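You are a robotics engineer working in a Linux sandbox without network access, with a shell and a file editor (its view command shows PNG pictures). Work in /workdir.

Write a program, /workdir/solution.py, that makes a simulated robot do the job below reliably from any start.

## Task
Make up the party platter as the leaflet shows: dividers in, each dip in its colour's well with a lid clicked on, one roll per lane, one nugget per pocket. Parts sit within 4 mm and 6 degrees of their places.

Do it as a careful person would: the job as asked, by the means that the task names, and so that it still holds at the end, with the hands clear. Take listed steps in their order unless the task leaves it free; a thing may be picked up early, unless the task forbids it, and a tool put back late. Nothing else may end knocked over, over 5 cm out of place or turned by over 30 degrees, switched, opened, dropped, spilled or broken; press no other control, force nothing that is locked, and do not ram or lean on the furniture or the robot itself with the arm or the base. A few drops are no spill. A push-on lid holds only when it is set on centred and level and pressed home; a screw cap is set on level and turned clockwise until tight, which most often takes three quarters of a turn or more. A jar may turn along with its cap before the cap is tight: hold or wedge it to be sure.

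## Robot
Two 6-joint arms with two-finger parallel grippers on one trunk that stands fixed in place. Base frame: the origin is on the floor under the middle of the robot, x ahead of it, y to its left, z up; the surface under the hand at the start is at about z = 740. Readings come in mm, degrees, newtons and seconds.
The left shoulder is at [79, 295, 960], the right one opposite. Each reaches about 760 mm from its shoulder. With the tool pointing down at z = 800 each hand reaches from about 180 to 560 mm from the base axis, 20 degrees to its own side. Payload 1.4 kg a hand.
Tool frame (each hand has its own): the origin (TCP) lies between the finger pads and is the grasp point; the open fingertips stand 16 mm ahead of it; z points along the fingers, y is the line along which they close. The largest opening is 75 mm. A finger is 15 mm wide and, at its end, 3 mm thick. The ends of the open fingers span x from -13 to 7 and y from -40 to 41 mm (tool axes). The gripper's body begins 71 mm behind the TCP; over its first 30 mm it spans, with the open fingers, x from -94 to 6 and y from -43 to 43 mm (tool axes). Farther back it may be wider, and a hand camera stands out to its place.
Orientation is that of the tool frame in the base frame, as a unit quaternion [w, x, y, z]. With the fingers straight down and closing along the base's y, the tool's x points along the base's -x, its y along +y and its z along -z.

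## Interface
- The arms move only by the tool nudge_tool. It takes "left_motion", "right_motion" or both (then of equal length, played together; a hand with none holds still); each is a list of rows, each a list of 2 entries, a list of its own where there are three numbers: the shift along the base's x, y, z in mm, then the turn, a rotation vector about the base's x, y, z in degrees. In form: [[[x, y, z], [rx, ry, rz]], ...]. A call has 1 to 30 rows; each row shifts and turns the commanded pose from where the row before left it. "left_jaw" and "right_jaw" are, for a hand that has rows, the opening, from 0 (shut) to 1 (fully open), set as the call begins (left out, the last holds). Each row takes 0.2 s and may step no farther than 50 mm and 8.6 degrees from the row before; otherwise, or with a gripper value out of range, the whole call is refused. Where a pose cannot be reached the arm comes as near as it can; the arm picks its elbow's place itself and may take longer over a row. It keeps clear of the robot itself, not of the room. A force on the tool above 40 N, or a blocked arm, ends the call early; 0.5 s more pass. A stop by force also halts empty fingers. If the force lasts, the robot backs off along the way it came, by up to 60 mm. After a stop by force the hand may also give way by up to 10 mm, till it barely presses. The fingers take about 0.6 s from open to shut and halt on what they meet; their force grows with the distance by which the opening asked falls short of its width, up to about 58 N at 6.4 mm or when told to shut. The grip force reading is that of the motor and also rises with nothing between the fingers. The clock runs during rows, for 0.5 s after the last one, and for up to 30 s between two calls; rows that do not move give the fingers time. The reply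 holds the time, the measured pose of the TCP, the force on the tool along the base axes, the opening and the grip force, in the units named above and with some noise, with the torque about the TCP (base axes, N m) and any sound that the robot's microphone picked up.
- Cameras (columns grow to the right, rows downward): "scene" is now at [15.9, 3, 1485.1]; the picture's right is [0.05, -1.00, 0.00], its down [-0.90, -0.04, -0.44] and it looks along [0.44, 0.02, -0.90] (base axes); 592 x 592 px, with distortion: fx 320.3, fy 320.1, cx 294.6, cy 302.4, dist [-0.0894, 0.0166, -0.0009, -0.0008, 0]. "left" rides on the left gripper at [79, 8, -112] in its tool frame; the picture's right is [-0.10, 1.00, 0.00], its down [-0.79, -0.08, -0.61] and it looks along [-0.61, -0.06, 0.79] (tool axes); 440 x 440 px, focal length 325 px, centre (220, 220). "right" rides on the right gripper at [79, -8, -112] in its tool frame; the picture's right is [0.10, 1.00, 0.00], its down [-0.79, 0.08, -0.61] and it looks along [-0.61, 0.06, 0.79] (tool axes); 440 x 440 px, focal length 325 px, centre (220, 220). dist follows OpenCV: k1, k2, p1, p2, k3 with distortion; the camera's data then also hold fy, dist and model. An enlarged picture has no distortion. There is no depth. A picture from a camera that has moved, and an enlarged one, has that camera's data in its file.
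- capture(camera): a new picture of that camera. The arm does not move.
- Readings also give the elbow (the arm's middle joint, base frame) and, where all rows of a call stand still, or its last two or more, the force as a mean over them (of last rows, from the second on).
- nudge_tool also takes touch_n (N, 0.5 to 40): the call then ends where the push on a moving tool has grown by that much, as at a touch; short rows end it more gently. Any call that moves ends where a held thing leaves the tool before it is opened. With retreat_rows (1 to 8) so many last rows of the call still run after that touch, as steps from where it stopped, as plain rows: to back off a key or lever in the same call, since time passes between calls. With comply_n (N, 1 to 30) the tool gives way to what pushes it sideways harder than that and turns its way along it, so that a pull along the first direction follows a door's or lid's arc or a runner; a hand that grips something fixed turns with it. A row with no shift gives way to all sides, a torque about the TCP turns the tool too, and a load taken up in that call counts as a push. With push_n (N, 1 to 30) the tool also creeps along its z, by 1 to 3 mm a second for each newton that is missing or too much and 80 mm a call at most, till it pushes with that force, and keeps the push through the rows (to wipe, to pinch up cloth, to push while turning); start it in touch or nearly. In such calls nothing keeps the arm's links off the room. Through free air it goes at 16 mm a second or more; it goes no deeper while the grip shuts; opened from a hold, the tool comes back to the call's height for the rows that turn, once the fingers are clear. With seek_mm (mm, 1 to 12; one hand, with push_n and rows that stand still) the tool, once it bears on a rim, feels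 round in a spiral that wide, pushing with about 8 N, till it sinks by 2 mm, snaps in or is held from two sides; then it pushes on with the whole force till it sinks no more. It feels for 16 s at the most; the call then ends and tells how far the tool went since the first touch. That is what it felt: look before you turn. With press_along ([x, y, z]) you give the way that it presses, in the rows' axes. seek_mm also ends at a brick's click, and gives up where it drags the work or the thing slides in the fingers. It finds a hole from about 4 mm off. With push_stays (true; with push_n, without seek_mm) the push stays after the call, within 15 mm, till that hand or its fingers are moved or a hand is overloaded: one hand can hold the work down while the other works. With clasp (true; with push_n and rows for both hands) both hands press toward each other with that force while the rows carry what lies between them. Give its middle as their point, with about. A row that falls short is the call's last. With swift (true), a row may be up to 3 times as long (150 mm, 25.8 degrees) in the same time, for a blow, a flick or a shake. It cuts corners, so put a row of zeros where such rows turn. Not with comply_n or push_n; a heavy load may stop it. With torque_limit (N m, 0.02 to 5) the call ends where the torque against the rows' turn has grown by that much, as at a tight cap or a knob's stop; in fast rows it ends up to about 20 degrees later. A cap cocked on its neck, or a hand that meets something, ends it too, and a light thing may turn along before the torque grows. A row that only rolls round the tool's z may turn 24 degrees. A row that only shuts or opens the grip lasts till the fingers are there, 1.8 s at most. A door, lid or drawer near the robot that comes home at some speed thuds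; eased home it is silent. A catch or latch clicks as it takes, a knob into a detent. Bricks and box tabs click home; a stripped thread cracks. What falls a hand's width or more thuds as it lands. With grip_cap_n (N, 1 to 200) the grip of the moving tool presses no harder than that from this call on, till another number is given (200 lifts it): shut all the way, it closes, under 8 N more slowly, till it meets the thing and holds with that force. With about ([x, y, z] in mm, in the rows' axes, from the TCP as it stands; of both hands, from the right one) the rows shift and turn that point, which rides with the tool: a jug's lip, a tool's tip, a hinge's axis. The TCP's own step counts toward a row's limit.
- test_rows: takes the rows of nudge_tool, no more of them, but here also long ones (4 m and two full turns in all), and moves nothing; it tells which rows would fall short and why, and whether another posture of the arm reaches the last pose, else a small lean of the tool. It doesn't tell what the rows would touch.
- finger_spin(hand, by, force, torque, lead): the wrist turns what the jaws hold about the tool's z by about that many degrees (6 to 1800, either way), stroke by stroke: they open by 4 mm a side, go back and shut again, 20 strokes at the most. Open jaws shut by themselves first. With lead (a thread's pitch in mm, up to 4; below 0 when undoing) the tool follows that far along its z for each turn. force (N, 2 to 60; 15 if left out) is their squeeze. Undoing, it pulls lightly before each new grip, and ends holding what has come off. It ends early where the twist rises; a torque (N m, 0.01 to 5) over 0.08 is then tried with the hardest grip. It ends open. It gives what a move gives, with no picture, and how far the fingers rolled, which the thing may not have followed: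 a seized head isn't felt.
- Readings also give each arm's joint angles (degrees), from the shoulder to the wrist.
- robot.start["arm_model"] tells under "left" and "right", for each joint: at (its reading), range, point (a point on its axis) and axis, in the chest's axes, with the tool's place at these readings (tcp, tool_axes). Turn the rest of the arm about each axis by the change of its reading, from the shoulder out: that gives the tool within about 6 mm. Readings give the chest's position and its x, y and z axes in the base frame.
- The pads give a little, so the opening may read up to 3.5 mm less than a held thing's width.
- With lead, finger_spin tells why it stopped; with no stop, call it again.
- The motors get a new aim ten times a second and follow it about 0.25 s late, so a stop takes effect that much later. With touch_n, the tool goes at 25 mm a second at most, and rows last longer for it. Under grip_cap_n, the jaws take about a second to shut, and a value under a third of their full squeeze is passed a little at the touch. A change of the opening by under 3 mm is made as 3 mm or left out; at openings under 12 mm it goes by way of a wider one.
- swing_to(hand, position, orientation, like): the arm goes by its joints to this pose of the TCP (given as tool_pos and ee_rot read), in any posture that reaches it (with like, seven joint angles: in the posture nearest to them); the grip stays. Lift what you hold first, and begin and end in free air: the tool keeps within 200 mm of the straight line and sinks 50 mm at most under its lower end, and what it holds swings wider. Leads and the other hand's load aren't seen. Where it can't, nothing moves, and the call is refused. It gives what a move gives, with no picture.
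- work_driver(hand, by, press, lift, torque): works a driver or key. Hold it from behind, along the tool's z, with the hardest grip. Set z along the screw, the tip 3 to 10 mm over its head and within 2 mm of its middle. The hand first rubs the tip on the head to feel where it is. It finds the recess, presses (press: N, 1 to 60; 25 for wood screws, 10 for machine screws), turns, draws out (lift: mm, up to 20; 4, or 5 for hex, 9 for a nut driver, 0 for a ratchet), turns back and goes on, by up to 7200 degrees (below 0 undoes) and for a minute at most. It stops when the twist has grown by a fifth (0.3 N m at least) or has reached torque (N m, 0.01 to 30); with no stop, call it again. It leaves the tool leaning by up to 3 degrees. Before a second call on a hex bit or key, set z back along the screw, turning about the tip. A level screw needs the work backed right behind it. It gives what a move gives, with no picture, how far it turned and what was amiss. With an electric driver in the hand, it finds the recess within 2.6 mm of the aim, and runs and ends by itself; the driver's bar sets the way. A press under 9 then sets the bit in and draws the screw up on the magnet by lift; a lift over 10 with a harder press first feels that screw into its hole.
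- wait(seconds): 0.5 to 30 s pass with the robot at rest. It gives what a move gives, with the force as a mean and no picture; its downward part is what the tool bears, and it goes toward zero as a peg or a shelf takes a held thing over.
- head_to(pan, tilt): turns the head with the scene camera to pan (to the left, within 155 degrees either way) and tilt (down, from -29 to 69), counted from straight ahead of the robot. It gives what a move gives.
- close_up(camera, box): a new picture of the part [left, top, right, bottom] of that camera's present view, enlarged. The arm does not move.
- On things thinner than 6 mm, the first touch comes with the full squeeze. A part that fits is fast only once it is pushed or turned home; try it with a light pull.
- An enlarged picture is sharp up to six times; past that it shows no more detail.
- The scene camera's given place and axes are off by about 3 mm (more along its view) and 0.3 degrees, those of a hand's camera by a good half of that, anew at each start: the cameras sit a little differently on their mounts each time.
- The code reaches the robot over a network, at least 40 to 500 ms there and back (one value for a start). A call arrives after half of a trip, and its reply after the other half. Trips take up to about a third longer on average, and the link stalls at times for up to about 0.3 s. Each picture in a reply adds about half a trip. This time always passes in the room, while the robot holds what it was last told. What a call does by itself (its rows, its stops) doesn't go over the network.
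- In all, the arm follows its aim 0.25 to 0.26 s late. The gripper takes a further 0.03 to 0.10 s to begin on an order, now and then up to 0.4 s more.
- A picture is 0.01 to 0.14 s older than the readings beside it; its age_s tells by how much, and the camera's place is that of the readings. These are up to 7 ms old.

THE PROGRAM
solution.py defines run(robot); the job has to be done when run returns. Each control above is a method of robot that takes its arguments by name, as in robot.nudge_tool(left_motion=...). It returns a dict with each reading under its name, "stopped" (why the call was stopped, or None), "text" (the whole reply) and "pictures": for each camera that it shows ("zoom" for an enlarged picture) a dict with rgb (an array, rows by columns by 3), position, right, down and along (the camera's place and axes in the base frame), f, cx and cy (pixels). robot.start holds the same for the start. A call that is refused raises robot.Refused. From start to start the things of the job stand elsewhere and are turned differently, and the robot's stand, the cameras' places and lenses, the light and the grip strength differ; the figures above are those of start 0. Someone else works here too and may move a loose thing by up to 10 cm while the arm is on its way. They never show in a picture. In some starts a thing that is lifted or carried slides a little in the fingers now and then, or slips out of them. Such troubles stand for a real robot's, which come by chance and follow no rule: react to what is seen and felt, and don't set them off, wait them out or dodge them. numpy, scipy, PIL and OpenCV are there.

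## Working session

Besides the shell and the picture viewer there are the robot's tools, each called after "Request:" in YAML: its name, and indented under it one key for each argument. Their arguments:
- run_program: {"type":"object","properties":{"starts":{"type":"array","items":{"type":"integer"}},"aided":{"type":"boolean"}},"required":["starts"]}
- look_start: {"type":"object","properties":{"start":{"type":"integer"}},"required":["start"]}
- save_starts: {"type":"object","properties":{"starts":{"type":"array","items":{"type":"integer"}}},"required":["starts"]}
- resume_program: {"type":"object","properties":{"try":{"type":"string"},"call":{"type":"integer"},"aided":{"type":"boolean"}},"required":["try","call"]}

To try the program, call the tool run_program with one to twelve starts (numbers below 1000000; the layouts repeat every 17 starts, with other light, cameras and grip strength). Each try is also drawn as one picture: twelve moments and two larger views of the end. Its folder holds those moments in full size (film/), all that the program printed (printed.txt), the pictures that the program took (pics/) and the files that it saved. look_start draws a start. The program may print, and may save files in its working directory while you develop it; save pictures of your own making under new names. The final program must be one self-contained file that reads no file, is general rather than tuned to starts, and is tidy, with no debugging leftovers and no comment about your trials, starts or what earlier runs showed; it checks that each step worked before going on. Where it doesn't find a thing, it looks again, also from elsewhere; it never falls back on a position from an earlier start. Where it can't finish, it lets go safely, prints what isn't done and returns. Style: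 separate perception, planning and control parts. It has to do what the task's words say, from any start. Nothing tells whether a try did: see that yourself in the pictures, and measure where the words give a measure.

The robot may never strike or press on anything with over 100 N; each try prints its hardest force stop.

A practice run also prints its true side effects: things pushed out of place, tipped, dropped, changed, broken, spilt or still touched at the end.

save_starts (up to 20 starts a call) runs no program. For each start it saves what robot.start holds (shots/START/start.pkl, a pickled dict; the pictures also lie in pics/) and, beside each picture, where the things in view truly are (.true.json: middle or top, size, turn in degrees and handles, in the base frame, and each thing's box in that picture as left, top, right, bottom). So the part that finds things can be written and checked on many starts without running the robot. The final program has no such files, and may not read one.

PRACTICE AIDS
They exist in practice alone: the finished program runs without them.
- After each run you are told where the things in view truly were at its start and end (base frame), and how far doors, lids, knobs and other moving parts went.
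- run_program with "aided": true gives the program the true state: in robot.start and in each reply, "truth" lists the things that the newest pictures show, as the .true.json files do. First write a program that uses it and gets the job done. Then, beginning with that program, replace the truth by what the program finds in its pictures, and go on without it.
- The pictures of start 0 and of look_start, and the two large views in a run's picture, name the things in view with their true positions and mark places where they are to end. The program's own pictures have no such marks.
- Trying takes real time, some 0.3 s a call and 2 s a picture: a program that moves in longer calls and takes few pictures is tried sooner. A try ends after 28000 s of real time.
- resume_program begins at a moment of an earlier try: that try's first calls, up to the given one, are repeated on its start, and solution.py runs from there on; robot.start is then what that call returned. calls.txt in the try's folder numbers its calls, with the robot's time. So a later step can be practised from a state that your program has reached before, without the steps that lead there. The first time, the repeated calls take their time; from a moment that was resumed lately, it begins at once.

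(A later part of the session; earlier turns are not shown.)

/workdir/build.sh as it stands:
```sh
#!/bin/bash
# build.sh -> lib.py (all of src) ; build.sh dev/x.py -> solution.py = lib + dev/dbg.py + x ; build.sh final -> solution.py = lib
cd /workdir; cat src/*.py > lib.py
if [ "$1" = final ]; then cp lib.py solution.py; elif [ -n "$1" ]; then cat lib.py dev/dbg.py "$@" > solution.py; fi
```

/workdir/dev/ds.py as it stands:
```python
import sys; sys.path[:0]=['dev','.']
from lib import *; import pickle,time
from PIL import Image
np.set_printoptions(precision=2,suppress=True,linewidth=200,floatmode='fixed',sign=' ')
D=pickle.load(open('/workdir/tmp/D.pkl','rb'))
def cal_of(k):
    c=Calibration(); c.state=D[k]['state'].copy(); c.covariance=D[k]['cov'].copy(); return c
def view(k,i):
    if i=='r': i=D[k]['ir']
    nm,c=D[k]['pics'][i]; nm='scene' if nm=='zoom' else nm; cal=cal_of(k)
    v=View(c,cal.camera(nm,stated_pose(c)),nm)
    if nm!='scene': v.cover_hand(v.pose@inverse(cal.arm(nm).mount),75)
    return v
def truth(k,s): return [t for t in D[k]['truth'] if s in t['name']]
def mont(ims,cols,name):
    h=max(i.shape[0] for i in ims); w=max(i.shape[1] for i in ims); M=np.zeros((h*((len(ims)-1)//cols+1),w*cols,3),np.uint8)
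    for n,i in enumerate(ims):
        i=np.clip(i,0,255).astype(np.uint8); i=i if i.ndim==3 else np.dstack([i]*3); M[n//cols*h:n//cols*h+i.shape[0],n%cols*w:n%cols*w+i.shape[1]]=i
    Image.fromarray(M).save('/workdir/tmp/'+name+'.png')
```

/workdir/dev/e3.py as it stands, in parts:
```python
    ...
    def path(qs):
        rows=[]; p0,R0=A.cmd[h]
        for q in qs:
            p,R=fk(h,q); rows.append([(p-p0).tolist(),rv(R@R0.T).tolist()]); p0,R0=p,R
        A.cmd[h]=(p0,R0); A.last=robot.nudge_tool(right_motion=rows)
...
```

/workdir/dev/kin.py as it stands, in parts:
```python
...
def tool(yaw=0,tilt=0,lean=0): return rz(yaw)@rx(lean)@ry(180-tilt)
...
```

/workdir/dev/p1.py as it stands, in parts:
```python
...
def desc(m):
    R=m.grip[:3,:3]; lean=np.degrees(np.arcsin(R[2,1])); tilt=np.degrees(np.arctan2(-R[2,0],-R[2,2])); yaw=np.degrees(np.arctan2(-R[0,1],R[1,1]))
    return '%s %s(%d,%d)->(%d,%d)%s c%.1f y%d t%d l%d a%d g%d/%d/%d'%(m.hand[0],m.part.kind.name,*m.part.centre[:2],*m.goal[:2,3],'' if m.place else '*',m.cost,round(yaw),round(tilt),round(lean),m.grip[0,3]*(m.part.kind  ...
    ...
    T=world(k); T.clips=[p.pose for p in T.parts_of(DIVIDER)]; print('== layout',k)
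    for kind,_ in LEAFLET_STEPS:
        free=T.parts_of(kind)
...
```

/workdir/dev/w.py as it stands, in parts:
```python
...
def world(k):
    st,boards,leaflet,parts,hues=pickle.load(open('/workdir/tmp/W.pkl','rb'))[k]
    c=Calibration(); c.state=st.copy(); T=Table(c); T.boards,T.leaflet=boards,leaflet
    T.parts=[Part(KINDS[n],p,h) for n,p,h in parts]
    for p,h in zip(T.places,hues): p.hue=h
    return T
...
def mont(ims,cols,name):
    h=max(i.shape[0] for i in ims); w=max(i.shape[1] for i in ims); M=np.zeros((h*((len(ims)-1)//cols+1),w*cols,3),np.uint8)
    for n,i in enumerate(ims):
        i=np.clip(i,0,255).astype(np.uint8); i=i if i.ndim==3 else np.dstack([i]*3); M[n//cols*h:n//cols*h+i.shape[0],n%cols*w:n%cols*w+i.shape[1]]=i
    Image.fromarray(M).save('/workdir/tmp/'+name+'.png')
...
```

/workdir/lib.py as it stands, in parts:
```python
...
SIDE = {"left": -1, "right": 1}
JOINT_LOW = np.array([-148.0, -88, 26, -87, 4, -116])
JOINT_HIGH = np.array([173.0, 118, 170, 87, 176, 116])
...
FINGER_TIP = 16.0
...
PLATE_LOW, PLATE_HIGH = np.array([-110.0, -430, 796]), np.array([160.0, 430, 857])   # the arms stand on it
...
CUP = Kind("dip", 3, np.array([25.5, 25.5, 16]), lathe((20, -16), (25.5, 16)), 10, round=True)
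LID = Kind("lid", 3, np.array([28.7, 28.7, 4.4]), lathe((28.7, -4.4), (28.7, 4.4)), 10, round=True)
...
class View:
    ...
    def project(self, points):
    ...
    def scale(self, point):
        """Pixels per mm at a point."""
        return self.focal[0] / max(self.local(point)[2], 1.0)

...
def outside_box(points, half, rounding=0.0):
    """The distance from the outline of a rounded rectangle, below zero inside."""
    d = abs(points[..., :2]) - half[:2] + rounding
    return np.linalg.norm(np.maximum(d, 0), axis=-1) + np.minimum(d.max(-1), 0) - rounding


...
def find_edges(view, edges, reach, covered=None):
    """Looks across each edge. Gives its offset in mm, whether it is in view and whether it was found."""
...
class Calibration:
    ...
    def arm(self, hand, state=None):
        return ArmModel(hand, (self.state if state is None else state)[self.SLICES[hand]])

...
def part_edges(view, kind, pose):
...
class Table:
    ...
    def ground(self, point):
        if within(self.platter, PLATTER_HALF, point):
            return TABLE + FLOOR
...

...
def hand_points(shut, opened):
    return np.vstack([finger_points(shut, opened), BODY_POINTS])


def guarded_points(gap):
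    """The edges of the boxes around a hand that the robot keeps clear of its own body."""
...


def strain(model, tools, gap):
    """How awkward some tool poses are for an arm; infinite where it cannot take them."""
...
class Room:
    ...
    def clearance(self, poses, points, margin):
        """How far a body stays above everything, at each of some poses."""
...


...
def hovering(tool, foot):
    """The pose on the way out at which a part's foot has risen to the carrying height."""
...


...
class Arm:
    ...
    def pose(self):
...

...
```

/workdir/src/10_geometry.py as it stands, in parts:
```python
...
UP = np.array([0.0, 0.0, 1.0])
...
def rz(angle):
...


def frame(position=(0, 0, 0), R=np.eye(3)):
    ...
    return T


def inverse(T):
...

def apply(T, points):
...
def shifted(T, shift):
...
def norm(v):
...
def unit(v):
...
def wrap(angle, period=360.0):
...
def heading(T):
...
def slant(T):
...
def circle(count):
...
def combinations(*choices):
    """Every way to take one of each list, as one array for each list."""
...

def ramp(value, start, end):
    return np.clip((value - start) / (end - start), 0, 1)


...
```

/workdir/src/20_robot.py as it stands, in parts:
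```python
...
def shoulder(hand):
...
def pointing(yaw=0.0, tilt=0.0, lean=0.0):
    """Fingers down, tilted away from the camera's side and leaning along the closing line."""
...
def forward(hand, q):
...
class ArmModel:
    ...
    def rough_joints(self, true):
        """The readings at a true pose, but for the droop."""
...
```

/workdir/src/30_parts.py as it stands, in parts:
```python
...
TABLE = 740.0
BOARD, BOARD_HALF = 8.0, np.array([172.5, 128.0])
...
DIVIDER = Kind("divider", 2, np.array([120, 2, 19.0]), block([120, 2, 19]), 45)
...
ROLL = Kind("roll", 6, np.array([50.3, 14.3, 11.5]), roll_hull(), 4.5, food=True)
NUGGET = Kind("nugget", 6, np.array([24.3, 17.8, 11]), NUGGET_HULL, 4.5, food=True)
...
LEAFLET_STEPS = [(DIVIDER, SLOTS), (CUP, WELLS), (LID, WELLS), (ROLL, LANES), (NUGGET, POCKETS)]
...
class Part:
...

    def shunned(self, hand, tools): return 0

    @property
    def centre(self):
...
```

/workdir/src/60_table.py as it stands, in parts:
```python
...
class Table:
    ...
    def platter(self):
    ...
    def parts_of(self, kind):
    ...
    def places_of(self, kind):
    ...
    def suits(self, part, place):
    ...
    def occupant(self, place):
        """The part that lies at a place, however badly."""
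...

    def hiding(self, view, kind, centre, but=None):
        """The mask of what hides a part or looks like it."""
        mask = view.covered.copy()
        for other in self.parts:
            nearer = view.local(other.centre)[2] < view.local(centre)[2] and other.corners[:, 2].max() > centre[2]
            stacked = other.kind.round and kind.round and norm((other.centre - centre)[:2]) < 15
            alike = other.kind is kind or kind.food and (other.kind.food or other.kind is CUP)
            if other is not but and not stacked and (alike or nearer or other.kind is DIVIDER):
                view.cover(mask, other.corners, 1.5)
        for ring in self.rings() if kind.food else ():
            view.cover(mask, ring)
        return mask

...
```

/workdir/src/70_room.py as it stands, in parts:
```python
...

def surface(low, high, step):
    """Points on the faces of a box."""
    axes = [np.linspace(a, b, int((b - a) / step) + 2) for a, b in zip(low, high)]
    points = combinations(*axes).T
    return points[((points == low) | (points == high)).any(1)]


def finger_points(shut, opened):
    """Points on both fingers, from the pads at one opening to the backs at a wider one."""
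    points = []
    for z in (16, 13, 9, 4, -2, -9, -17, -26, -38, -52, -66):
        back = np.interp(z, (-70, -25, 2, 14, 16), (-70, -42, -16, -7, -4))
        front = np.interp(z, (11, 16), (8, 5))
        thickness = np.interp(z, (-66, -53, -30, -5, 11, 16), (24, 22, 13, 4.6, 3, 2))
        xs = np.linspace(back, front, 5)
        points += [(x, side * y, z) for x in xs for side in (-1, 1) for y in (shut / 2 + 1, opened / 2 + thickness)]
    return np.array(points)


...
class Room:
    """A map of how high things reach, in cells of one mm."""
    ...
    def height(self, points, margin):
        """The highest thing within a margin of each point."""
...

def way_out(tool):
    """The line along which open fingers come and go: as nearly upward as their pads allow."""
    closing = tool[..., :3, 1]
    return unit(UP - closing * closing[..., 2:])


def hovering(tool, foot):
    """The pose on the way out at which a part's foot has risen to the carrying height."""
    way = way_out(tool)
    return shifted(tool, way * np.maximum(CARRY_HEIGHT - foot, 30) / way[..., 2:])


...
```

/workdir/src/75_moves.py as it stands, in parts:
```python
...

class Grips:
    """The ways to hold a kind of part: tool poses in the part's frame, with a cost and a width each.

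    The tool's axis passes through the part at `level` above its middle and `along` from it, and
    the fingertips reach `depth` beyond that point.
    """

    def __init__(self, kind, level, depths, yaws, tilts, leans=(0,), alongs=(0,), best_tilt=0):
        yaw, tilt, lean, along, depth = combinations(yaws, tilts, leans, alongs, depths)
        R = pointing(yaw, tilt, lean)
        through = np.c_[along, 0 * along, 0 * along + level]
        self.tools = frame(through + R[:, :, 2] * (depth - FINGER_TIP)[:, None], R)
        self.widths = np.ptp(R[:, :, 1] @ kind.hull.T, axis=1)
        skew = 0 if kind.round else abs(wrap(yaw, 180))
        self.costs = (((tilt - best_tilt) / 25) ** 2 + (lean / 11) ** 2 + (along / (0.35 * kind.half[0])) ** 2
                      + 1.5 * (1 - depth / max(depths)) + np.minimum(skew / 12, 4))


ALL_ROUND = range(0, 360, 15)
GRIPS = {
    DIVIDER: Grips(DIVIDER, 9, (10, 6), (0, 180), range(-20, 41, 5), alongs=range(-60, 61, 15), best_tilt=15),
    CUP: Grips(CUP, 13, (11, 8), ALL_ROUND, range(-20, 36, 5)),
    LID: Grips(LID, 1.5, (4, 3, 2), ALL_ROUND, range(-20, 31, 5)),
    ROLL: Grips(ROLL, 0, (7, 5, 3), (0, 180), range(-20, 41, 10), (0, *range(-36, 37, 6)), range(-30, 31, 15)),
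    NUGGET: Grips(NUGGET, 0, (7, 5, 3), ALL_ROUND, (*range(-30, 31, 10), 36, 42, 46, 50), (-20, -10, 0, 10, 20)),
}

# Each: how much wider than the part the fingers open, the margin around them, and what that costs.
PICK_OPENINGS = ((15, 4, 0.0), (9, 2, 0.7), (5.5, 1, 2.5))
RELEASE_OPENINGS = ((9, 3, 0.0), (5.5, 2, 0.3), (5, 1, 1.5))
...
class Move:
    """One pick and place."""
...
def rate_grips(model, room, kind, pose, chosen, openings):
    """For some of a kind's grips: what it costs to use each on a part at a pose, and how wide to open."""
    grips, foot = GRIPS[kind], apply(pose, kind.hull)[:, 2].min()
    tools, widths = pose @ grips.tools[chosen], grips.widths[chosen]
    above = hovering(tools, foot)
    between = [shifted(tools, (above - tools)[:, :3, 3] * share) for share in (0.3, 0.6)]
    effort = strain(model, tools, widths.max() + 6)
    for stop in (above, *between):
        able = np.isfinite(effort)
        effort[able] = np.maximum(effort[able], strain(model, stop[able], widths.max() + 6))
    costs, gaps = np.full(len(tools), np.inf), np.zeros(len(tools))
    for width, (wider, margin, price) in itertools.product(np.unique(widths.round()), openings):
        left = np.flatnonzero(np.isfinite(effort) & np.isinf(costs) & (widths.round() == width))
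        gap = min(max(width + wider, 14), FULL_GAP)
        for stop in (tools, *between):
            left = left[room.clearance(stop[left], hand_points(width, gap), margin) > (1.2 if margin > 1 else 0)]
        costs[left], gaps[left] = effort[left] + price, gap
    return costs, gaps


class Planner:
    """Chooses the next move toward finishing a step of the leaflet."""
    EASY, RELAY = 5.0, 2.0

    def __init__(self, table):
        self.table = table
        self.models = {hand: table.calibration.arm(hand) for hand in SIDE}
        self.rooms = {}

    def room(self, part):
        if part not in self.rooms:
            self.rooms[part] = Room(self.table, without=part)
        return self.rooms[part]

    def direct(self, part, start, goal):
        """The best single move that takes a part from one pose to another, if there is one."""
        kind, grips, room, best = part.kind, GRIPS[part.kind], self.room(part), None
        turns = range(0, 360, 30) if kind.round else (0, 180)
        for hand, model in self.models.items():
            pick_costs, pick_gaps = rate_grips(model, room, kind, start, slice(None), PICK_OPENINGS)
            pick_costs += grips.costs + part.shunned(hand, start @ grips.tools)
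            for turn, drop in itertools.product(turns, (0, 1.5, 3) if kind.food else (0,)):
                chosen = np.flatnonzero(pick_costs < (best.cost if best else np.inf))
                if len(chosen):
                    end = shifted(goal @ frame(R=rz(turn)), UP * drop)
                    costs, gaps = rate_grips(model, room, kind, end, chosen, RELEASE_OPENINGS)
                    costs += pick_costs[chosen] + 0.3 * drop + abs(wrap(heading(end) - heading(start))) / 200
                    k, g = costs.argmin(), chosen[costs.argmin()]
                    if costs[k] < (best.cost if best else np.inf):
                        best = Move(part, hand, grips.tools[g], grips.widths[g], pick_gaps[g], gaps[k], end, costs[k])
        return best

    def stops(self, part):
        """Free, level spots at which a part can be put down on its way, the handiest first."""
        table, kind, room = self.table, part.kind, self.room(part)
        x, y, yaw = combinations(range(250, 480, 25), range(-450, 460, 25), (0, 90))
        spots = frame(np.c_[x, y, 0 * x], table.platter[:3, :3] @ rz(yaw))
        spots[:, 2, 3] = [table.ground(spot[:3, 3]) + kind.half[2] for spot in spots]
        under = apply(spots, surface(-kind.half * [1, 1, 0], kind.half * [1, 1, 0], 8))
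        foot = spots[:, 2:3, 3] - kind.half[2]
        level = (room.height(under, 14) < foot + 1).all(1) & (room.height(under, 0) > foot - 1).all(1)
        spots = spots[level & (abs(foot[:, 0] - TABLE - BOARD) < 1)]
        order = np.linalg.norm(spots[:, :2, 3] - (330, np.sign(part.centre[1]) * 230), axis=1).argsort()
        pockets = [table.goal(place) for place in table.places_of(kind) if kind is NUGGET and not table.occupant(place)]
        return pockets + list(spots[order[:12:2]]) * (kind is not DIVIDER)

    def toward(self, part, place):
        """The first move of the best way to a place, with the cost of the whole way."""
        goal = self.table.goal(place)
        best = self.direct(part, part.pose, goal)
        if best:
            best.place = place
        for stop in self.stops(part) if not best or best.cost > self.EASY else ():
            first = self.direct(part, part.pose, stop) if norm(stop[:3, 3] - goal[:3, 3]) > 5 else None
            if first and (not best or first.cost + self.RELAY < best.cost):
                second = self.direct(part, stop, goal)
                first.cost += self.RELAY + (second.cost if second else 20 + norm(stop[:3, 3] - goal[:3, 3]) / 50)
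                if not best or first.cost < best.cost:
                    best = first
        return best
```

```bash
cd /workdir && python3 - <<'E'
p='src/75_moves.py'; s=open(p).read()
s=s.replace("ROLL: Grips(ROLL, 0, (7, 5, 3), (0, 180), range(-20, 41, 10), (0, *range(-36, 37, 6)), range(-30, 31, 15)),","ROLL: Grips(ROLL, 0, (7, 5, 3, 1, -1), (0, 180), range(-20, 41, 10), range(-42, 43, 6), range(-30, 31, 15)),")
s=s.replace("+ 1.5 * (1 - depth / max(depths))","+ 3 * (1 - depth / max(depths)) ** 2")
a=s.index('class Planner')
s=s[:a]+'''class Planner:
    """Chooses the next move toward filling some places."""
    EASY, RELAY = 5.0, 2.0

    def __init__(self, table, setbacks=0):
        self.table, self.setbacks = table, setbacks
        self.models = {hand: table.calibration.arm(hand) for hand in SIDE}
        self.rooms = {}

    def room(self, part):
        if part not in self.rooms:
            self.rooms[part] = Room(self.table, without=part)
        return self.rooms[part]

    def direct(self, part, start, goal, limit=np.inf):
        """The best single move that takes a part from one pose to another for less than a limit."""
        kind, grips, room, best = part.kind, GRIPS[part.kind], self.room(part), None
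        variety = np.random.default_rng(self.setbacks).random(len(grips.costs)) * min(0.5 * self.setbacks, 4)
        own = grips.costs + variety
        for (low, high), (hand, model) in itertools.product(((0, 1), (1, 3), (3, 7), (7, np.inf)), self.models.items()):
            tier = np.flatnonzero((own >= low) & (own < min(high, limit)))
            pick_costs, pick_gaps = rate_grips(model, room, kind, start, tier, PICK_OPENINGS)
            pick_costs += own[tier]
            for turn, drop in itertools.product(range(0, 360, 30 if kind.round else 180), (0, 1.5, 3) if kind.food else (0,)):
                able = np.flatnonzero(pick_costs < limit)
                end = shifted(goal @ frame(R=rz(turn)), UP * drop)
                costs, gaps = rate_grips(model, room, kind, end, tier[able], RELEASE_OPENINGS)
                costs += pick_costs[able] + 0.3 * drop + abs(wrap(heading(end) - heading(start))) / 200
                if costs.min(initial=np.inf) < limit:
                    k, limit = costs.argmin(), costs.min()
                    best = Move(part, hand, grips.tools[tier[able[k]]], grips.widths[tier[able[k]]],
                                pick_gaps[able[k]], gaps[k], end, limit)
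        return best

    def stops(self, part):
        """Free, level spots on the boards where a part can be put down on its way, the handiest first."""
        table, kind, room = self.table, part.kind, self.room(part)
        x, y, yaw = combinations(range(250, 480, 25), range(-450, 460, 25), (0, 90))
        spots = frame(np.c_[x, y, 0 * x + TABLE + BOARD + kind.half[2]], table.platter[:3, :3] @ rz(yaw))
        under = apply(spots, surface(-kind.half * [1, 1, 0], kind.half * [1, 1, 0], 8))
        level = (room.height(under, 14) < TABLE + BOARD + 1) & (room.height(under, 0) > TABLE + BOARD - 1)
        spots = spots[level.all(1) & (np.linalg.norm(spots[:, :3, 3] - part.centre, axis=1) > 30)]
        order = np.linalg.norm(spots[:, :2, 3] - (330, np.sign(part.centre[1]) * 230), axis=1).argsort()
        return list(spots[order[:15:3]]) if kind is not DIVIDER else []

    def relay(self, part, place, limit):
        """The first of several moves that take a part to a place, with the cost of them all."""
        table, goal, best = self.table, self.table.goal(place), None
        pockets = [table.goal(other) for other in table.places_of(part.kind)
                   if part.kind is NUGGET and other is not place and not table.blocker(other)]
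        for stop in pockets + self.stops(part):
            first = self.direct(part, part.pose, stop, limit - self.RELAY)
            if first:
                second = self.direct(part, stop, goal, limit - self.RELAY - first.cost)
                first.cost += self.RELAY + (second.cost if second else 40 + norm(stop[:3, 3] - goal[:3, 3]) / 50)
                if first.cost < limit:
                    best, limit = first, first.cost
        return best

    def aside(self, part):
        return next(filter(None, (self.direct(part, part.pose, stop) for stop in self.stops(part))), None)

    def fill(self, place):
        table, best = self.table, None
        blocker = table.blocker(place)
        if blocker and not table.suits(blocker, place):
            return self.aside(blocker)
        kept = [table.occupant(other) for other in table.places[:table.places.index(place)]]
        parts = [blocker] if blocker else [part for part in table.parts if table.suits(part, place) and part not in kept]
        for part in sorted(parts, key=table.settled):
            if not (best and table.settled(part) and best.cost < self.EASY):
                best = self.direct(part, part.pose, table.goal(place), best.cost if best else np.inf) or best
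        if best:
            best.place = place
        for part in parts if not best or best.cost > self.EASY else ():
            best = self.relay(part, place, best.cost if best else np.inf) or best
        return best

    def next_move(self, places):
        return next(filter(None, map(self.fill, places)), None)


'''
open(p,'w').write(s)
p='src/30_parts.py'; s=open(p).read()
s=s.replace('''    def shunned(self, hand, tools): return 0

''','')
open(p,'w').write(s)
p='src/60_table.py'; s=open(p).read()
s=s.replace('''    def hiding(self''','''    def settled(self, part):
        return any(self.occupant(place) is part and self.suits(part, place) for place in self.places_of(part.kind))

    def blocker(self, place):
        """The part that lies at a place or reaches into it."""
        def intrudes(part):
            points = apply(inverse(self.goal(place)) @ part.pose, surface(-0.9 * part.kind.half, 0.9 * part.kind.half, 6))
            return not self.settled(part) and (outside_box(points, place.kind.half, min(place.kind.half[:2])) < 0).any()

        return self.occupant(place) or next(filter(intrudes, self.parts), None)

    def hiding(self''')
open(p,'w').write(s)
p='src/70_room.py'; s=open(p).read()
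a=s.index('def surface'); b=s.index('def finger_points'); f=s[a:b]; s=s[:a]+s[b:]
open(p,'w').write(s)
p='src/10_geometry.py'; s=open(p).read()
s=s.replace('def ramp(value',f+'def ramp(value')
open(p,'w').write(s)
p='src/75_moves.py'; s=open(p).read()
s=s.replace('''    tools, widths = pose @ grips.tools[chosen], grips.widths[chosen]
''','''    tools, widths = pose @ grips.tools[chosen], grips.widths[chosen]
    if not len(chosen):
        return widths, widths
''')
open(p,'w').write(s)
p='dev/p1.py'; s=open(p).read()
a=s.index('    for kind,_ in')
s=s[:a]+'''    t=time.time(); n=0
    for kind,_ in LEAFLET_STEPS:
        for it in range(14):
            todo=[pl for pl in T.places_of(kind) if not T.occupant(pl)]
            if not todo: break
            m=Planner(T).next_move(todo)
            if not m: print('   NONE',kind.name,[T.goal(pl)[:2,3] for pl in todo],[p.centre[:2] for p in T.parts_of(kind) if not T.settled(p)]); break
            if m.cost>2.5 or not m.place: print('  ',desc(m))
            m.part.pose=m.goal; n+=1
    print('   %d moves %.0fs'%(n,time.time()-t))
'''
open(p,'w').write(s)
E
./build.sh; (python3 dev/p1.py 0 1 2 3 4 5 6 7 8 > tmp/a.txt 2>&1 & python3 dev/p1.py 9 10 11 12 13 14 15 16 > tmp/b.txt 2>&1; wait); cat tmp/a.txt tmp/b.txt
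```

```text
== layout 0
   NONE roll [array([ 250.3,   89.6])] [array([ 176.9,  400.0])]
   l nugget(216,281)->(349,-94) c3.5 y15 t-20 l0 a0 g36/52/46
   l nugget(623,236)->(325,250)* c5.1 y180 t10 l-10 a0 g36/51/45
   20 moves 15s
== layout 1
   NONE dip [array([486.3, -14.0])] []
   l roll(597,433)->(309,91) c3.9 y0 t30 l0 a8 g28/43/33
   r nugget(286,237)->(486,-150) c3.1 y180 t30 l0 a0 g35/51/45
   l nugget(582,373)->(408,-150) c2.7 y0 t30 l0 a0 g35/51/45
   l nugget(400,243)->(486,-92) c3.3 y180 t30 l0 a0 g35/51/41
   NONE nugget [array([330.4, -92.2])] [array([ 750.9,  225.2])]
   18 moves 11s
== layout 2
   r divider(335,-388)->(351,-9) c2.6 y0 t10 l0 a-61 g4/19/14
   l roll(201,400)->(253,139) c3.1 y0 t-10 l6 a1 g28/43/33
   l nugget(628,309)->(350,-45) c4.7 y0 t0 l-10 a0 g35/51/41
   l nugget(200,269)->(272,-44) c6.0 y120 t-10 l0 a0 g50/65/55
   20 moves 10s
== layout 3
   NONE dip [array([479.0, -73.4])] []
   NONE lid [array([401.0, -72.0]), array([323.0, -70.6])] [array([ 318.3, -397.3]), array([ 222.2, -396.0])]
   l roll(193,307)->(325,275)* c6.8 y180 t0 l-18 a0 g28/44/38
   l nugget(253,181)->(320,-206) c4.1 y0 t-10 l10 a0 g36/51/41
   l nugget(476,203)->(350,200)* c4.3 y180 t0 l0 a0 g35/51/45
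   l nugget(615,188)->(399,-149) c3.9 y0 t36 l0 a0 g35/51/41
   l nugget(190,178)->(325,225)* c8.3 y75 t0 l0 a0 g49/64/58
   20 moves 23s
== layout 4
   l roll(188,435)->(214,122) c5.0 y0 t0 l0 a30 g28/43/33
   l nugget(250,314)->(400,-112) c3.0 y180 t30 l0 a0 g35/51/45
   l nugget(193,304)->(300,275)* c7.5 y15 t-20 l-10 a0 g37/53/47
   21 moves 12s
== layout 5
   l nugget(190,288)->(265,-30) c6.1 y75 t-20 l0 a0 g49/64/58
   20 moves 10s
== layout 6
   l roll(511,465)->(292,154) c3.1 y0 t0 l-6 a0 g28/43/33
   l roll(182,421)->(253,156) c4.2 y0 t0 l0 a30 g28/43/33
   l nugget(630,259)->(420,-36) c5.0 y-165 t-30 l0 a0 g36/52/46
   l nugget(181,269)->(342,-32) c5.2 y-165 t-30 l0 a0 g36/52/46
   l nugget(185,332)->(264,-28) c6.8 y75 t-20 l0 a0 g49/64/58
   20 moves 13s
== layout 7
   l roll(628,334)->(367,54) c4.6 y180 t40 l0 a8 g28/43/33
   r nugget(349,215)->(460,-189) c3.0 y180 t30 l0 a0 g35/51/45
   l nugget(523,206)->(382,-187) c2.6 y180 t-20 l0 a0 g35/51/45
   r nugget(407,207)->(539,-133) c4.0 y0 t36 l0 a0 g35/51/41
   l nugget(597,230)->(461,-131) c3.6 y0 t36 l0 a0 g35/51/41
   20 moves 13s
== layout 8
   l roll(581,423)->(301,139) c5.6 y180 t0 l12 a-14 g28/43/33
   l nugget(428,380)->(478,-102) c2.7 y180 t30 l0 a0 g35/51/45
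   l nugget(632,297)->(322,-44) c4.5 y-165 t0 l-10 a0 g37/52/46
   20 moves 10s
== layout 9
   r nugget(361,220)->(478,-151) c3.7 y0 t36 l0 a0 g35/51/45
   l nugget(563,242)->(400,-151) c2.7 y180 t30 l0 a0 g35/51/45
   l nugget(236,309)->(478,-93) c4.1 y-165 t-20 l0 a0 g36/52/46
   l nugget(294,236)->(400,-93) c2.6 y0 t10 l0 a0 g35/51/41
   l nugget(765,246)->(325,250)* c13.3 y-165 t50 l10 a0 g37/43/43
   21 moves 14s
== layout 10
   l roll(617,490)->(350,139) c5.1 y0 t40 l0 a-7 g28/43/33
   r nugget(285,274)->(527,-101) c4.4 y180 t36 l0 a0 g35/51/45
   l nugget(357,278)->(449,-101) c3.0 y180 t30 l0 a0 g35/51/45
   l nugget(472,277)->(527,-43) c3.5 y0 t30 l0 a0 g35/51/41
   l nugget(631,369)->(449,-43) c8.7 y90 t42 l0 a0 g48/63/53
   l nugget(631,301)->(371,-44) c8.8 y-90 t42 l0 a0 g48/63/53
   20 moves 13s
== layout 11
   NONE dip [array([385.0,  -7.4])] [array([ 583.3, -346.5])]
   r nugget(355,240)->(465,-142) c3.7 y0 t36 l0 a0 g35/51/45
   l nugget(226,300)->(464,-84) c3.4 y-165 t-10 l0 a0 g36/52/46
   l nugget(700,307)->(350,250)* c6.8 y0 t30 l-10 a0 g35/51/45
   20 moves 12s
== layout 12
   r nugget(290,229)->(520,-157) c3.0 y180 t30 l0 a0 g35/51/45
   l nugget(489,198)->(442,-158) c4.4 y0 t42 l0 a0 g35/51/45
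   l nugget(406,228)->(364,-160) c2.5 y0 t-20 l0 a0 g35/51/45
   l nugget(232,222)->(275,200)* c4.8 y0 t0 l0 a0 g35/51/45
   l nugget(652,240)->(441,-100) c3.0 y180 t30 l0 a0 g35/51/41
   21 moves 18s
== layout 13
   l roll(567,484)->(317,125) c5.3 y180 t0 l12 a-14 g28/37/33
   l nugget(598,340)->(498,-113) c4.3 y180 t42 l0 a0 g35/51/45
   l nugget(408,292)->(420,-114) c3.0 y0 t30 l0 a0 g35/51/45
   l nugget(351,284)->(497,-55) c3.3 y180 t30 l0 a0 g35/51/41
   20 moves 13s
== layout 14
   NONE nugget [array([ 281.1,   23.4])] [array([ 177.9,  353.6])]
   19 moves 10s
== layout 15
   l roll(588,305)->(350,39) c3.8 y0 t0 l-12 a0 g28/43/33
   r nugget(358,177)->(448,-203) c2.5 y180 t20 l0 a0 g35/51/45
   r nugget(415,169)->(370,-202) c3.3 y0 t30 l0 a0 g35/51/45
   l nugget(473,176)->(325,225)* c5.3 y0 t0 l0 a0 g35/51/45
   r nugget(325,225)->(526,-145) c3.3 y180 t30 l0 a0 g35/51/41
   l nugget(681,246)->(448,-145) c3.9 y0 t36 l0 a0 g35/51/41
   l nugget(553,201)->(370,-144) c2.6 y0 t20 l0 a0 g35/51/41
   21 moves 20s
== layout 16
   l nugget(504,341)->(458,-102) c3.0 y180 t30 l0 a0 g35/51/45
   l nugget(183,324)->(325,275)* c9.4 y-90 t-30 l0 a0 g48/63/57
   21 moves 12s
```

```bash
cd /workdir && cat > dev/p2.py <<'E'
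import sys; sys.path[:0]=['dev']
from w import *
def why(k,kind,xy,hand='left',others=True):
    T=world(k); p=min(T.parts_of(kind),key=lambda p:norm(p.centre[:2]-xy)); T.parts=[q for q in T.parts if q is p or (q.kind is not kind and others)]
    print(k,kind.name,p.centre,heading(p.pose),slant(p.pose),T.ground(p.centre)); m=T.calibration.arm(hand); G=GRIPS[kind]; tools=p.pose@G.tools; room=Room(T,p)
    q=m.rough_joints(tools); slack=np.nan_to_num(np.minimum(q-JOINT_LOW,JOINT_HIGH-q),nan=-99).min(1)
    pts=apply(forward(hand,np.nan_to_num(q)),guarded_points(kind.half[1]*2+6))
    fp=np.linalg.norm(np.maximum(np.maximum(PLATE_LOW-pts,pts-PLATE_HIGH),0),axis=-1).min(1); fa=np.linalg.norm((pts-shoulder(hand))[...,:2],axis=-1).min(1)-62
    cl=np.array([room.clearance(t,hand_points(w,w+5.5),1) for t,w in zip(tools,G.widths)])
    sc=np.min([slack,fp-7.5,fa-7.5,cl*2],0)
    for i in (-sc).argsort()[:8]:
        R=G.tools[i][:3,:3]; lean=np.degrees(np.arcsin(R[2,1])); tilt=np.degrees(np.arctan2(-R[2,0],-R[2,2])); yaw=np.degrees(np.arctan2(-R[0,1],R[1,1]))
        print('  y%d t%d l%d'%(round(yaw),round(tilt),round(lean)),apply(G.tools[i],[0,0,16]),'q',q[i],'slack %.1f plate %.1f arm %.1f clear %.1f'%(slack[i],fp[i],fa[i],cl[i]),'hover',strain(m,hovering(tools[i:i+1],748),40))
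why(0,ROLL,(177,400)); why(1,NUGGET,(751,225)); why(14,NUGGET,(178,353)); why(11,CUP,(583,-346),'right')
E
python3 dev/p2.py
```

```text
0 roll [ 176.9  400.0  754.4] 88.3811586889947 1.952555017811371 748.0
  y0 t-20 l-24 [29.0 -1.1 -2.6] q [-76.3  26.1 139.9  28.1  67.0   3.5] slack 30.1 plate 14.8 arm 17.7 clear 4.1 hover [ inf]
  y0 t-20 l-24 [29.7 -0.4 -0.9] q [-76.5  25.7 139.7  28.7  67.1   3.3] slack 30.3 plate 14.1 arm 18.0 clear 5.9 hover [ inf]
  y0 t-20 l-24 [ 30.3   0.4   0.9] q [-76.7  25.4 139.5  29.3  67.1   3.1] slack 30.5 plate 13.6 arm 18.4 clear 7.6 hover [ inf]
  y0 t-20 l-18 [29.0 -0.9 -2.7] q [-72.7  25.1 139.1  29.2  71.7   9.1] slack 30.9 plate 13.1 arm 24.5 clear 5.8 hover [ inf]
  y0 t-20 l-18 [ 30.3   0.3   0.9] q [-73.0  24.4 138.8  30.3  71.8   8.7] slack 31.2 plate 13.1 arm 25.0 clear 9.4 hover [ inf]
  y0 t-20 l-18 [29.7 -0.3 -0.9] q [-72.8  24.8 138.9  29.8  71.7   8.9] slack 31.1 plate 13.1 arm 24.7 clear 7.6 hover [ inf]
  y0 t-20 l-18 [28.3 -1.5 -4.5] q [-72.5  25.5 139.3  28.6  71.6   9.2] slack 30.7 plate 13.0 arm 24.2 clear 4.0 hover [ inf]
  y0 t-20 l-24 [28.3 -1.9 -4.3] q [-76.1  26.4 140.0  27.5  67.0   3.8] slack 30.0 plate 14.7 arm 17.4 clear 2.4 hover [ inf]
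1 nugget [ 750.9  225.2  751.2] 60.03187174340602 3.9446278819899168 740.0
  y-75 t46 l10 [ 0.9 -2.0 -2.1] q [  6.5  88.2  22.8  21.4  88.6 -13.1] slack -3.2 plate 407.9 arm 445.3 clear 0.1 hover [ inf]
  y-45 t46 l-10 [ 1.3 -1.8 -2.1] q [  6.3  88.6  21.8  22.6  96.5  21.9] slack -4.2 plate 405.6 arm 452.9 clear -0.2 hover [ 0.8]
  y-30 t50 l-10 [ 1.8 -1.4 -1.9] q [   9.6   89.6   21.4   22.0  111.7   33.8] slack -4.6 plate 419.3 arm 474.2 clear -0.3 hover [ 0.2]
  y-45 t50 l0 [ 1.6 -1.6 -1.9] q [   9.1   89.9   20.6   21.4  106.3   15.9] slack -5.4 plate 407.1 arm 454.7 clear -2.9 hover [ inf]
  y-60 t46 l-10 [ 0.8 -2.0 -2.1] q [  3.7  90.2  18.7  23.7  83.6   9.9] slack -7.3 plate 401.7 arm 442.2 clear 0.2 hover [ inf]
  y-30 t42 l-20 [ 1.4 -1.7 -2.1] q [  6.0  88.0  23.0  23.6  98.7  39.3] slack -3.0 plate 416.1 arm 468.5 clear -4.3 hover [ 0.0]
  y-30 t46 l-20 [ 1.5 -1.7 -2.0] q [   6.8   82.0   37.5   12.0  101.8   39.1] slack 11.5 plate 415.7 arm 469.3 clear -4.4 hover [ 0.0]
  y-60 t46 l-20 [ 0.5 -2.2 -2.0] q [  1.2  88.6  23.9  18.7  74.9  15.7] slack -2.1 plate 401.6 arm 441.3 clear -4.4 hover [ inf]
14 nugget [ 177.9  353.6  760.3] -96.60443672154597 0.8211314992632125 748.0
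  y90 t-30 l0 [-0.0 -1.5 -2.6] q [ -7.9  32.1 135.0  40.5 100.2 -11.7] slack 35.0 plate 20.7 arm 28.5 clear 7.2 hover [ inf]
  y105 t-30 l0 [ 0.4 -1.4 -2.6] q [-15.7  32.9 133.2  42.0  96.7  -5.4] slack 36.8 plate 18.6 arm 28.1 clear 7.3 hover [ inf]
  y90 t-30 l0 [-0.0 -2.5 -4.3] q [ -8.0  32.4 135.3  40.0 100.2 -11.8] slack 34.7 plate 20.4 arm 27.7 clear 5.5 hover [ inf]
  y105 t-30 l0 [ 0.6 -2.4 -4.3] q [-15.8  33.1 133.5  41.5  96.7  -5.4] slack 36.5 plate 17.9 arm 27.2 clear 5.6 hover [ inf]
  y105 t-30 l0 [ 0.9 -3.4 -6.1] q [-15.8  33.4 133.7  41.0  96.7  -5.5] slack 36.3 plate 17.5 arm 26.2 clear 3.8 hover [ inf]
  y90 t-30 l0 [-0.0 -3.5 -6.1] q [ -8.1  32.7 135.5  39.5 100.2 -11.9] slack 34.5 plate 20.3 arm 26.9 clear 3.8 hover [ inf]
  y90 t-20 l-10 [ 0.5 -1.0 -2.8] q [-16.2  24.0 140.6  35.9  92.0 -23.9] slack 29.4 plate 14.1 arm 28.2 clear 3.5 hover [ inf]
  y105 t-30 l-10 [ 0.8 -1.3 -2.6] q [-21.1  34.1 131.7  43.8  91.0 -15.0] slack 38.3 plate 19.4 arm 39.4 clear 3.1 hover [ inf]
11 dip [ 583.3 -346.5  755.7] 0.3029083123302923 24.330753154521453 740.0
  y0 t35 l0 [ 4.6  0.0  6.4] q [-6.0 71.0 39.7 57.5 86.3 -6.0] slack 13.7 plate 288.0 arm 329.4 clear 18.1 hover [ 0.8]
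  y0 t35 l0 [ 6.3  0.0  4.0] q [-6.0 71.4 39.5 57.3 86.3 -6.0] slack 13.5 plate 288.3 arm 329.9 clear 15.1 hover [ 0.7]
  y-15 t35 l0 [ 4.4 -1.2  6.4] q [-4.2 71.6 38.6 58.4 95.2  8.1] slack 12.6 plate 292.9 arm 330.6 clear 16.1 hover [ inf]
  y-15 t35 l0 [ 6.1 -1.6  4.0] q [-4.3 72.0 38.4 58.1 95.2  8.0] slack 12.4 plate 293.2 arm 331.1 clear 13.2 hover [ inf]
  y15 t35 l0 [ 4.4  1.2  6.4] q [ -7.8  74.6  32.6  63.0  77.7 -20.3] slack 6.6 plate 293.3 arm 340.5 clear 14.9 hover [ inf]
  y15 t35 l0 [ 6.1  1.6  4.0] q [ -7.7  75.0  32.5  62.7  77.7 -20.2] slack 6.5 plate 293.7 arm 340.8 clear 12.0 hover [ inf]
  y-30 t35 l0 [ 4.0 -2.3  6.4] q [ -2.5  77.2  27.7  66.4 103.7  22.5] slack 1.7 plate 305.7 arm 343.5 clear 13.1 hover [ inf]
  y-30 t35 l0 [ 5.5 -3.2  4.0] q [ -2.6  77.6  27.7  66.1 103.7  22.5] slack 1.7 plate 305.9 arm 343.8 clear 10.2 hover [ inf]
```

```bash
cd /workdir && python3 - <<'E'
p='src/70_room.py'; s=open(p).read()
a=s.index('def way_out'); b=s.index('def hovering')
s=s[:a]+'''def way_out(tool):
    """The line along which open fingers come and go: upward, clear of the plate, and along their pads."""
    closing = tool[..., :3, 1]
    wish = UP + [0.6, 0, 0] * ramp(apply(tool, [[0, 0, FINGER_TIP]])[..., 0] - PLATE_HIGH[0], 45, 20)
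    return unit(wish - closing * (closing * wish).sum(-1, keepdims=True))


'''+s[b:]
open(p,'w').write(s)
p='src/75_moves.py'; s=open(p).read()
a=s.index('class Grips'); b=s.index('# Each: how much')
s=s[:a]+'''class Grips:
    """The ways to hold a kind of part: tool poses in the part's frame, with a cost and a width each.

    The tool's axis passes through the part at a level above its middle and some way along it,
    and the fingertips reach a depth beyond that point.
    """

    def __init__(self, kind, levels, depths, yaws, tilts, leans=(0,), alongs=(0,), best_tilt=0):
        yaw, tilt, lean, along, level, depth = combinations(yaws, tilts, leans, alongs, levels, depths)
        R = pointing(yaw, tilt, lean)
        self.tools = frame(np.c_[along, 0 * along, level] + R[:, :, 2] * (depth - FINGER_TIP)[:, None], R)
        self.widths = np.ptp(R[:, :, 1] @ kind.hull.T, axis=1)
        skew = 0 if kind.round else abs(wrap(yaw, 180))
        self.costs = (((tilt - best_tilt) / 25) ** 2 + (lean / 11) ** 2 + (along / (0.35 * kind.half[0])) ** 2
                      + 3 * (1 - depth / depths[0]) ** 2 + level - levels[0] + np.minimum(skew / 12, 4))


ALL_ROUND = range(0, 360, 15)
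GRIPS = {
    DIVIDER: Grips(DIVIDER, (9,), (10, 6), (0, 180), range(-20, 41, 5), alongs=range(-60, 61, 15), best_tilt=15),
    CUP: Grips(CUP, (13,), (11, 8), ALL_ROUND, range(-20, 46, 5)),
    LID: Grips(LID, (1.5,), (4, 3, 2), ALL_ROUND, range(-20, 36, 5)),
    ROLL: Grips(ROLL, (0,), (7, 5, 3, 1), (0, 180), range(-30, 41, 10), range(-42, 43, 6), range(-30, 31, 15)),
    NUGGET: Grips(NUGGET, (0, 3), (7, 5, 3, 0, -3), ALL_ROUND, (*range(-30, 31, 10), 36, 42, 46, 49, 52),
                  (-20, -14, -7, 0, 7, 14, 20)),
}

'''+s[b:]
a=s.index('    def direct(self'); b=s.index('            for turn, drop')
s=s[:a]+'''    def picks(self, part, pose, hand, tier):
        """The grips of one range of cost that take a part at a pose, with their costs and openings."""
        key = part, pose.tobytes(), hand, tier
        if key not in self.known_picks:
            own = GRIPS[part.kind].costs
            own = own + np.random.default_rng(self.setbacks).random(len(own)) * min(0.5 * self.setbacks, 4)
            chosen = np.flatnonzero((own >= tier[0]) & (own < tier[1]))
            costs, gaps = rate_grips(self.models[hand], self.room(part), part.kind, pose, chosen, PICK_OPENINGS)
            self.known_picks[key] = chosen, costs + own[chosen], gaps
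        return self.known_picks[key]

    def direct(self, part, start, goal, limit=np.inf):
        """The best single move that takes a part from one pose to another for less than a limit."""
        kind, grips, room, best = part.kind, GRIPS[part.kind], self.room(part), None
        for tier, (hand, model) in itertools.product(zip(self.TIERS, self.TIERS[1:]), self.models.items()):
            if tier[0] >= limit:
                break
            chosen, pick_costs, pick_gaps = self.picks(part, start, hand, tier)
'''+s[b:]
s=s.replace("tier[able], RELEASE","chosen[able], RELEASE").replace("grips.tools[tier[able[k]]], grips.widths[tier[able[k]]]","grips.tools[chosen[able[k]]], grips.widths[chosen[able[k]]]")
s=s.replace("    EASY, RELAY = 5.0, 2.0\n","    EASY, RELAY = 5.0, 2.0\n    TIERS = 0, 1, 2.5, 5, 8, 12, np.inf\n").replace("self.rooms = {}","self.rooms, self.known_picks = {}, {}")
open(p,'w').write(s)
E
./build.sh; (python3 dev/p1.py 0 1 9 > tmp/a.txt 2>&1 & python3 dev/p1.py 11 14 10 16 > tmp/b.txt 2>&1; wait); cat tmp/a.txt tmp/b.txt
```

```text
== layout 0
   NONE roll [array([ 250.3,   89.6])] [array([ 176.9,  400.0])]
   l nugget(216,281)->(349,-94) c3.5 y15 t-20 l0 a0 g36/52/46
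   l nugget(623,236)->(325,250)* c6.4 y180 t10 l-14 a0 g36/45/45
   20 moves 14s
== layout 1
   NONE dip [array([486.3, -14.0])] []
   l roll(597,433)->(309,91) c3.9 y0 t30 l0 a8 g28/43/33
   r nugget(286,237)->(486,-150) c3.1 y180 t30 l0 a0 g35/51/45
   l nugget(582,373)->(408,-150) c2.7 y0 t30 l0 a0 g35/51/45
   l nugget(400,243)->(486,-92) c3.3 y180 t30 l0 a0 g35/51/41
   l nugget(750,225)->(350,250)* c16.6 y-45 t49 l-7 a0 g49/55/59
   20 moves 14s
== layout 9
   r nugget(361,220)->(478,-151) c3.7 y0 t36 l0 a0 g35/51/45
   l nugget(563,242)->(400,-151) c2.7 y180 t30 l0 a0 g35/51/45
   l nugget(236,309)->(478,-93) c4.1 y-165 t-20 l0 a0 g36/52/46
   l nugget(294,236)->(400,-93) c2.6 y0 t10 l0 a0 g35/51/41
   l nugget(765,246)->(350,250)* c10.4 y-150 t49 l0 a0 g40/56/50
   21 moves 14s
== layout 11
   r dip(583,-346)->(384,-7) c2.6 y0 t40 l0 a0 g51/66/60
   r nugget(227,218)->(465,-142) c3.6 y180 t20 l7 a0 g35/51/45
   l nugget(700,307)->(350,250)* c5.5 y0 t30 l-7 a0 g35/51/45
   21 moves 12s
== layout 14
   l nugget(177,353)->(281,23) c7.9 y90 t-30 l0 a0 g48/63/57
   20 moves 10s
== layout 10
   l roll(617,490)->(350,139) c5.1 y0 t40 l0 a-7 g28/43/33
   r nugget(285,274)->(527,-101) c4.4 y180 t36 l0 a0 g35/51/45
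   l nugget(357,278)->(449,-101) c3.0 y180 t30 l0 a0 g35/51/45
   l nugget(472,277)->(527,-43) c3.5 y0 t30 l0 a0 g35/51/41
   l nugget(631,369)->(449,-43) c8.7 y90 t42 l0 a0 g48/63/53
   l nugget(631,301)->(371,-44) c8.8 y-90 t42 l0 a0 g48/63/53
   20 moves 14s
== layout 16
   l nugget(504,341)->(458,-102) c3.0 y180 t30 l0 a0 g35/51/45
   l nugget(183,324)->(300,-50) c8.3 y-120 t-20 l0 a0 g47/63/57
   20 moves 13s
```

```bash
cd /workdir && ls runs | tail -32 | tr '\n' ' ' && cat > dev/v1.py <<'E'
import sys; sys.path[:0]=['dev']
from t11 import *
def crop(T,v,p,r=42,size=260,reach=1.2):
    u=v.project(p.centre); s=v.scale(p.centre)*r; k=size/(2*s)
    M=np.array([[k,0,size/2-k*(u[0]-.5)],[0,k,size/2-k*(u[1]-.5)]]); im=cv2.warpAffine(v.rgb,M,(size,size),flags=cv2.INTER_CUBIC).clip(0,255).astype(np.uint8).copy()
    mask=T.hiding(v,p.kind,p.centre,p)
    for e in part_edges(v,p.kind,p.pose):
        o,vis,f=find_edges(v,e,reach,mask); uv=(v.project(e.points)-u)*k+size/2
        for a,b,c,d in zip(uv,o,vis,f): cv2.circle(im,tuple(int(x) for x in a),1,(0,255,0) if d and abs(b)<.7 else (255,0,0) if c else (0,0,255),-1)
    return im
if __name__=='__main__':
    ims=[]
    for k in (0,11,2):
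        T,V=table(k)
        for v in (V[2],V[4]):
            ims+=[crop(T,v,p) for p in T.parts_of(CUP)+T.parts_of(LID)]
    mont(ims,6,'a')
E
python3 dev/v1.py
```

```text
002_start0 003_start0 004_start0 005_start0 006_start2 006_start4 007_start1 007_start10 007_start11 007_start12 007_start13 007_start14 007_start3 007_start5 007_start6 007_start7 007_start8 007_start9 008_start15 008_start16 008_start17 009_start17 010_start17 011_start12 012_start6 013_start6 014_start7 
```

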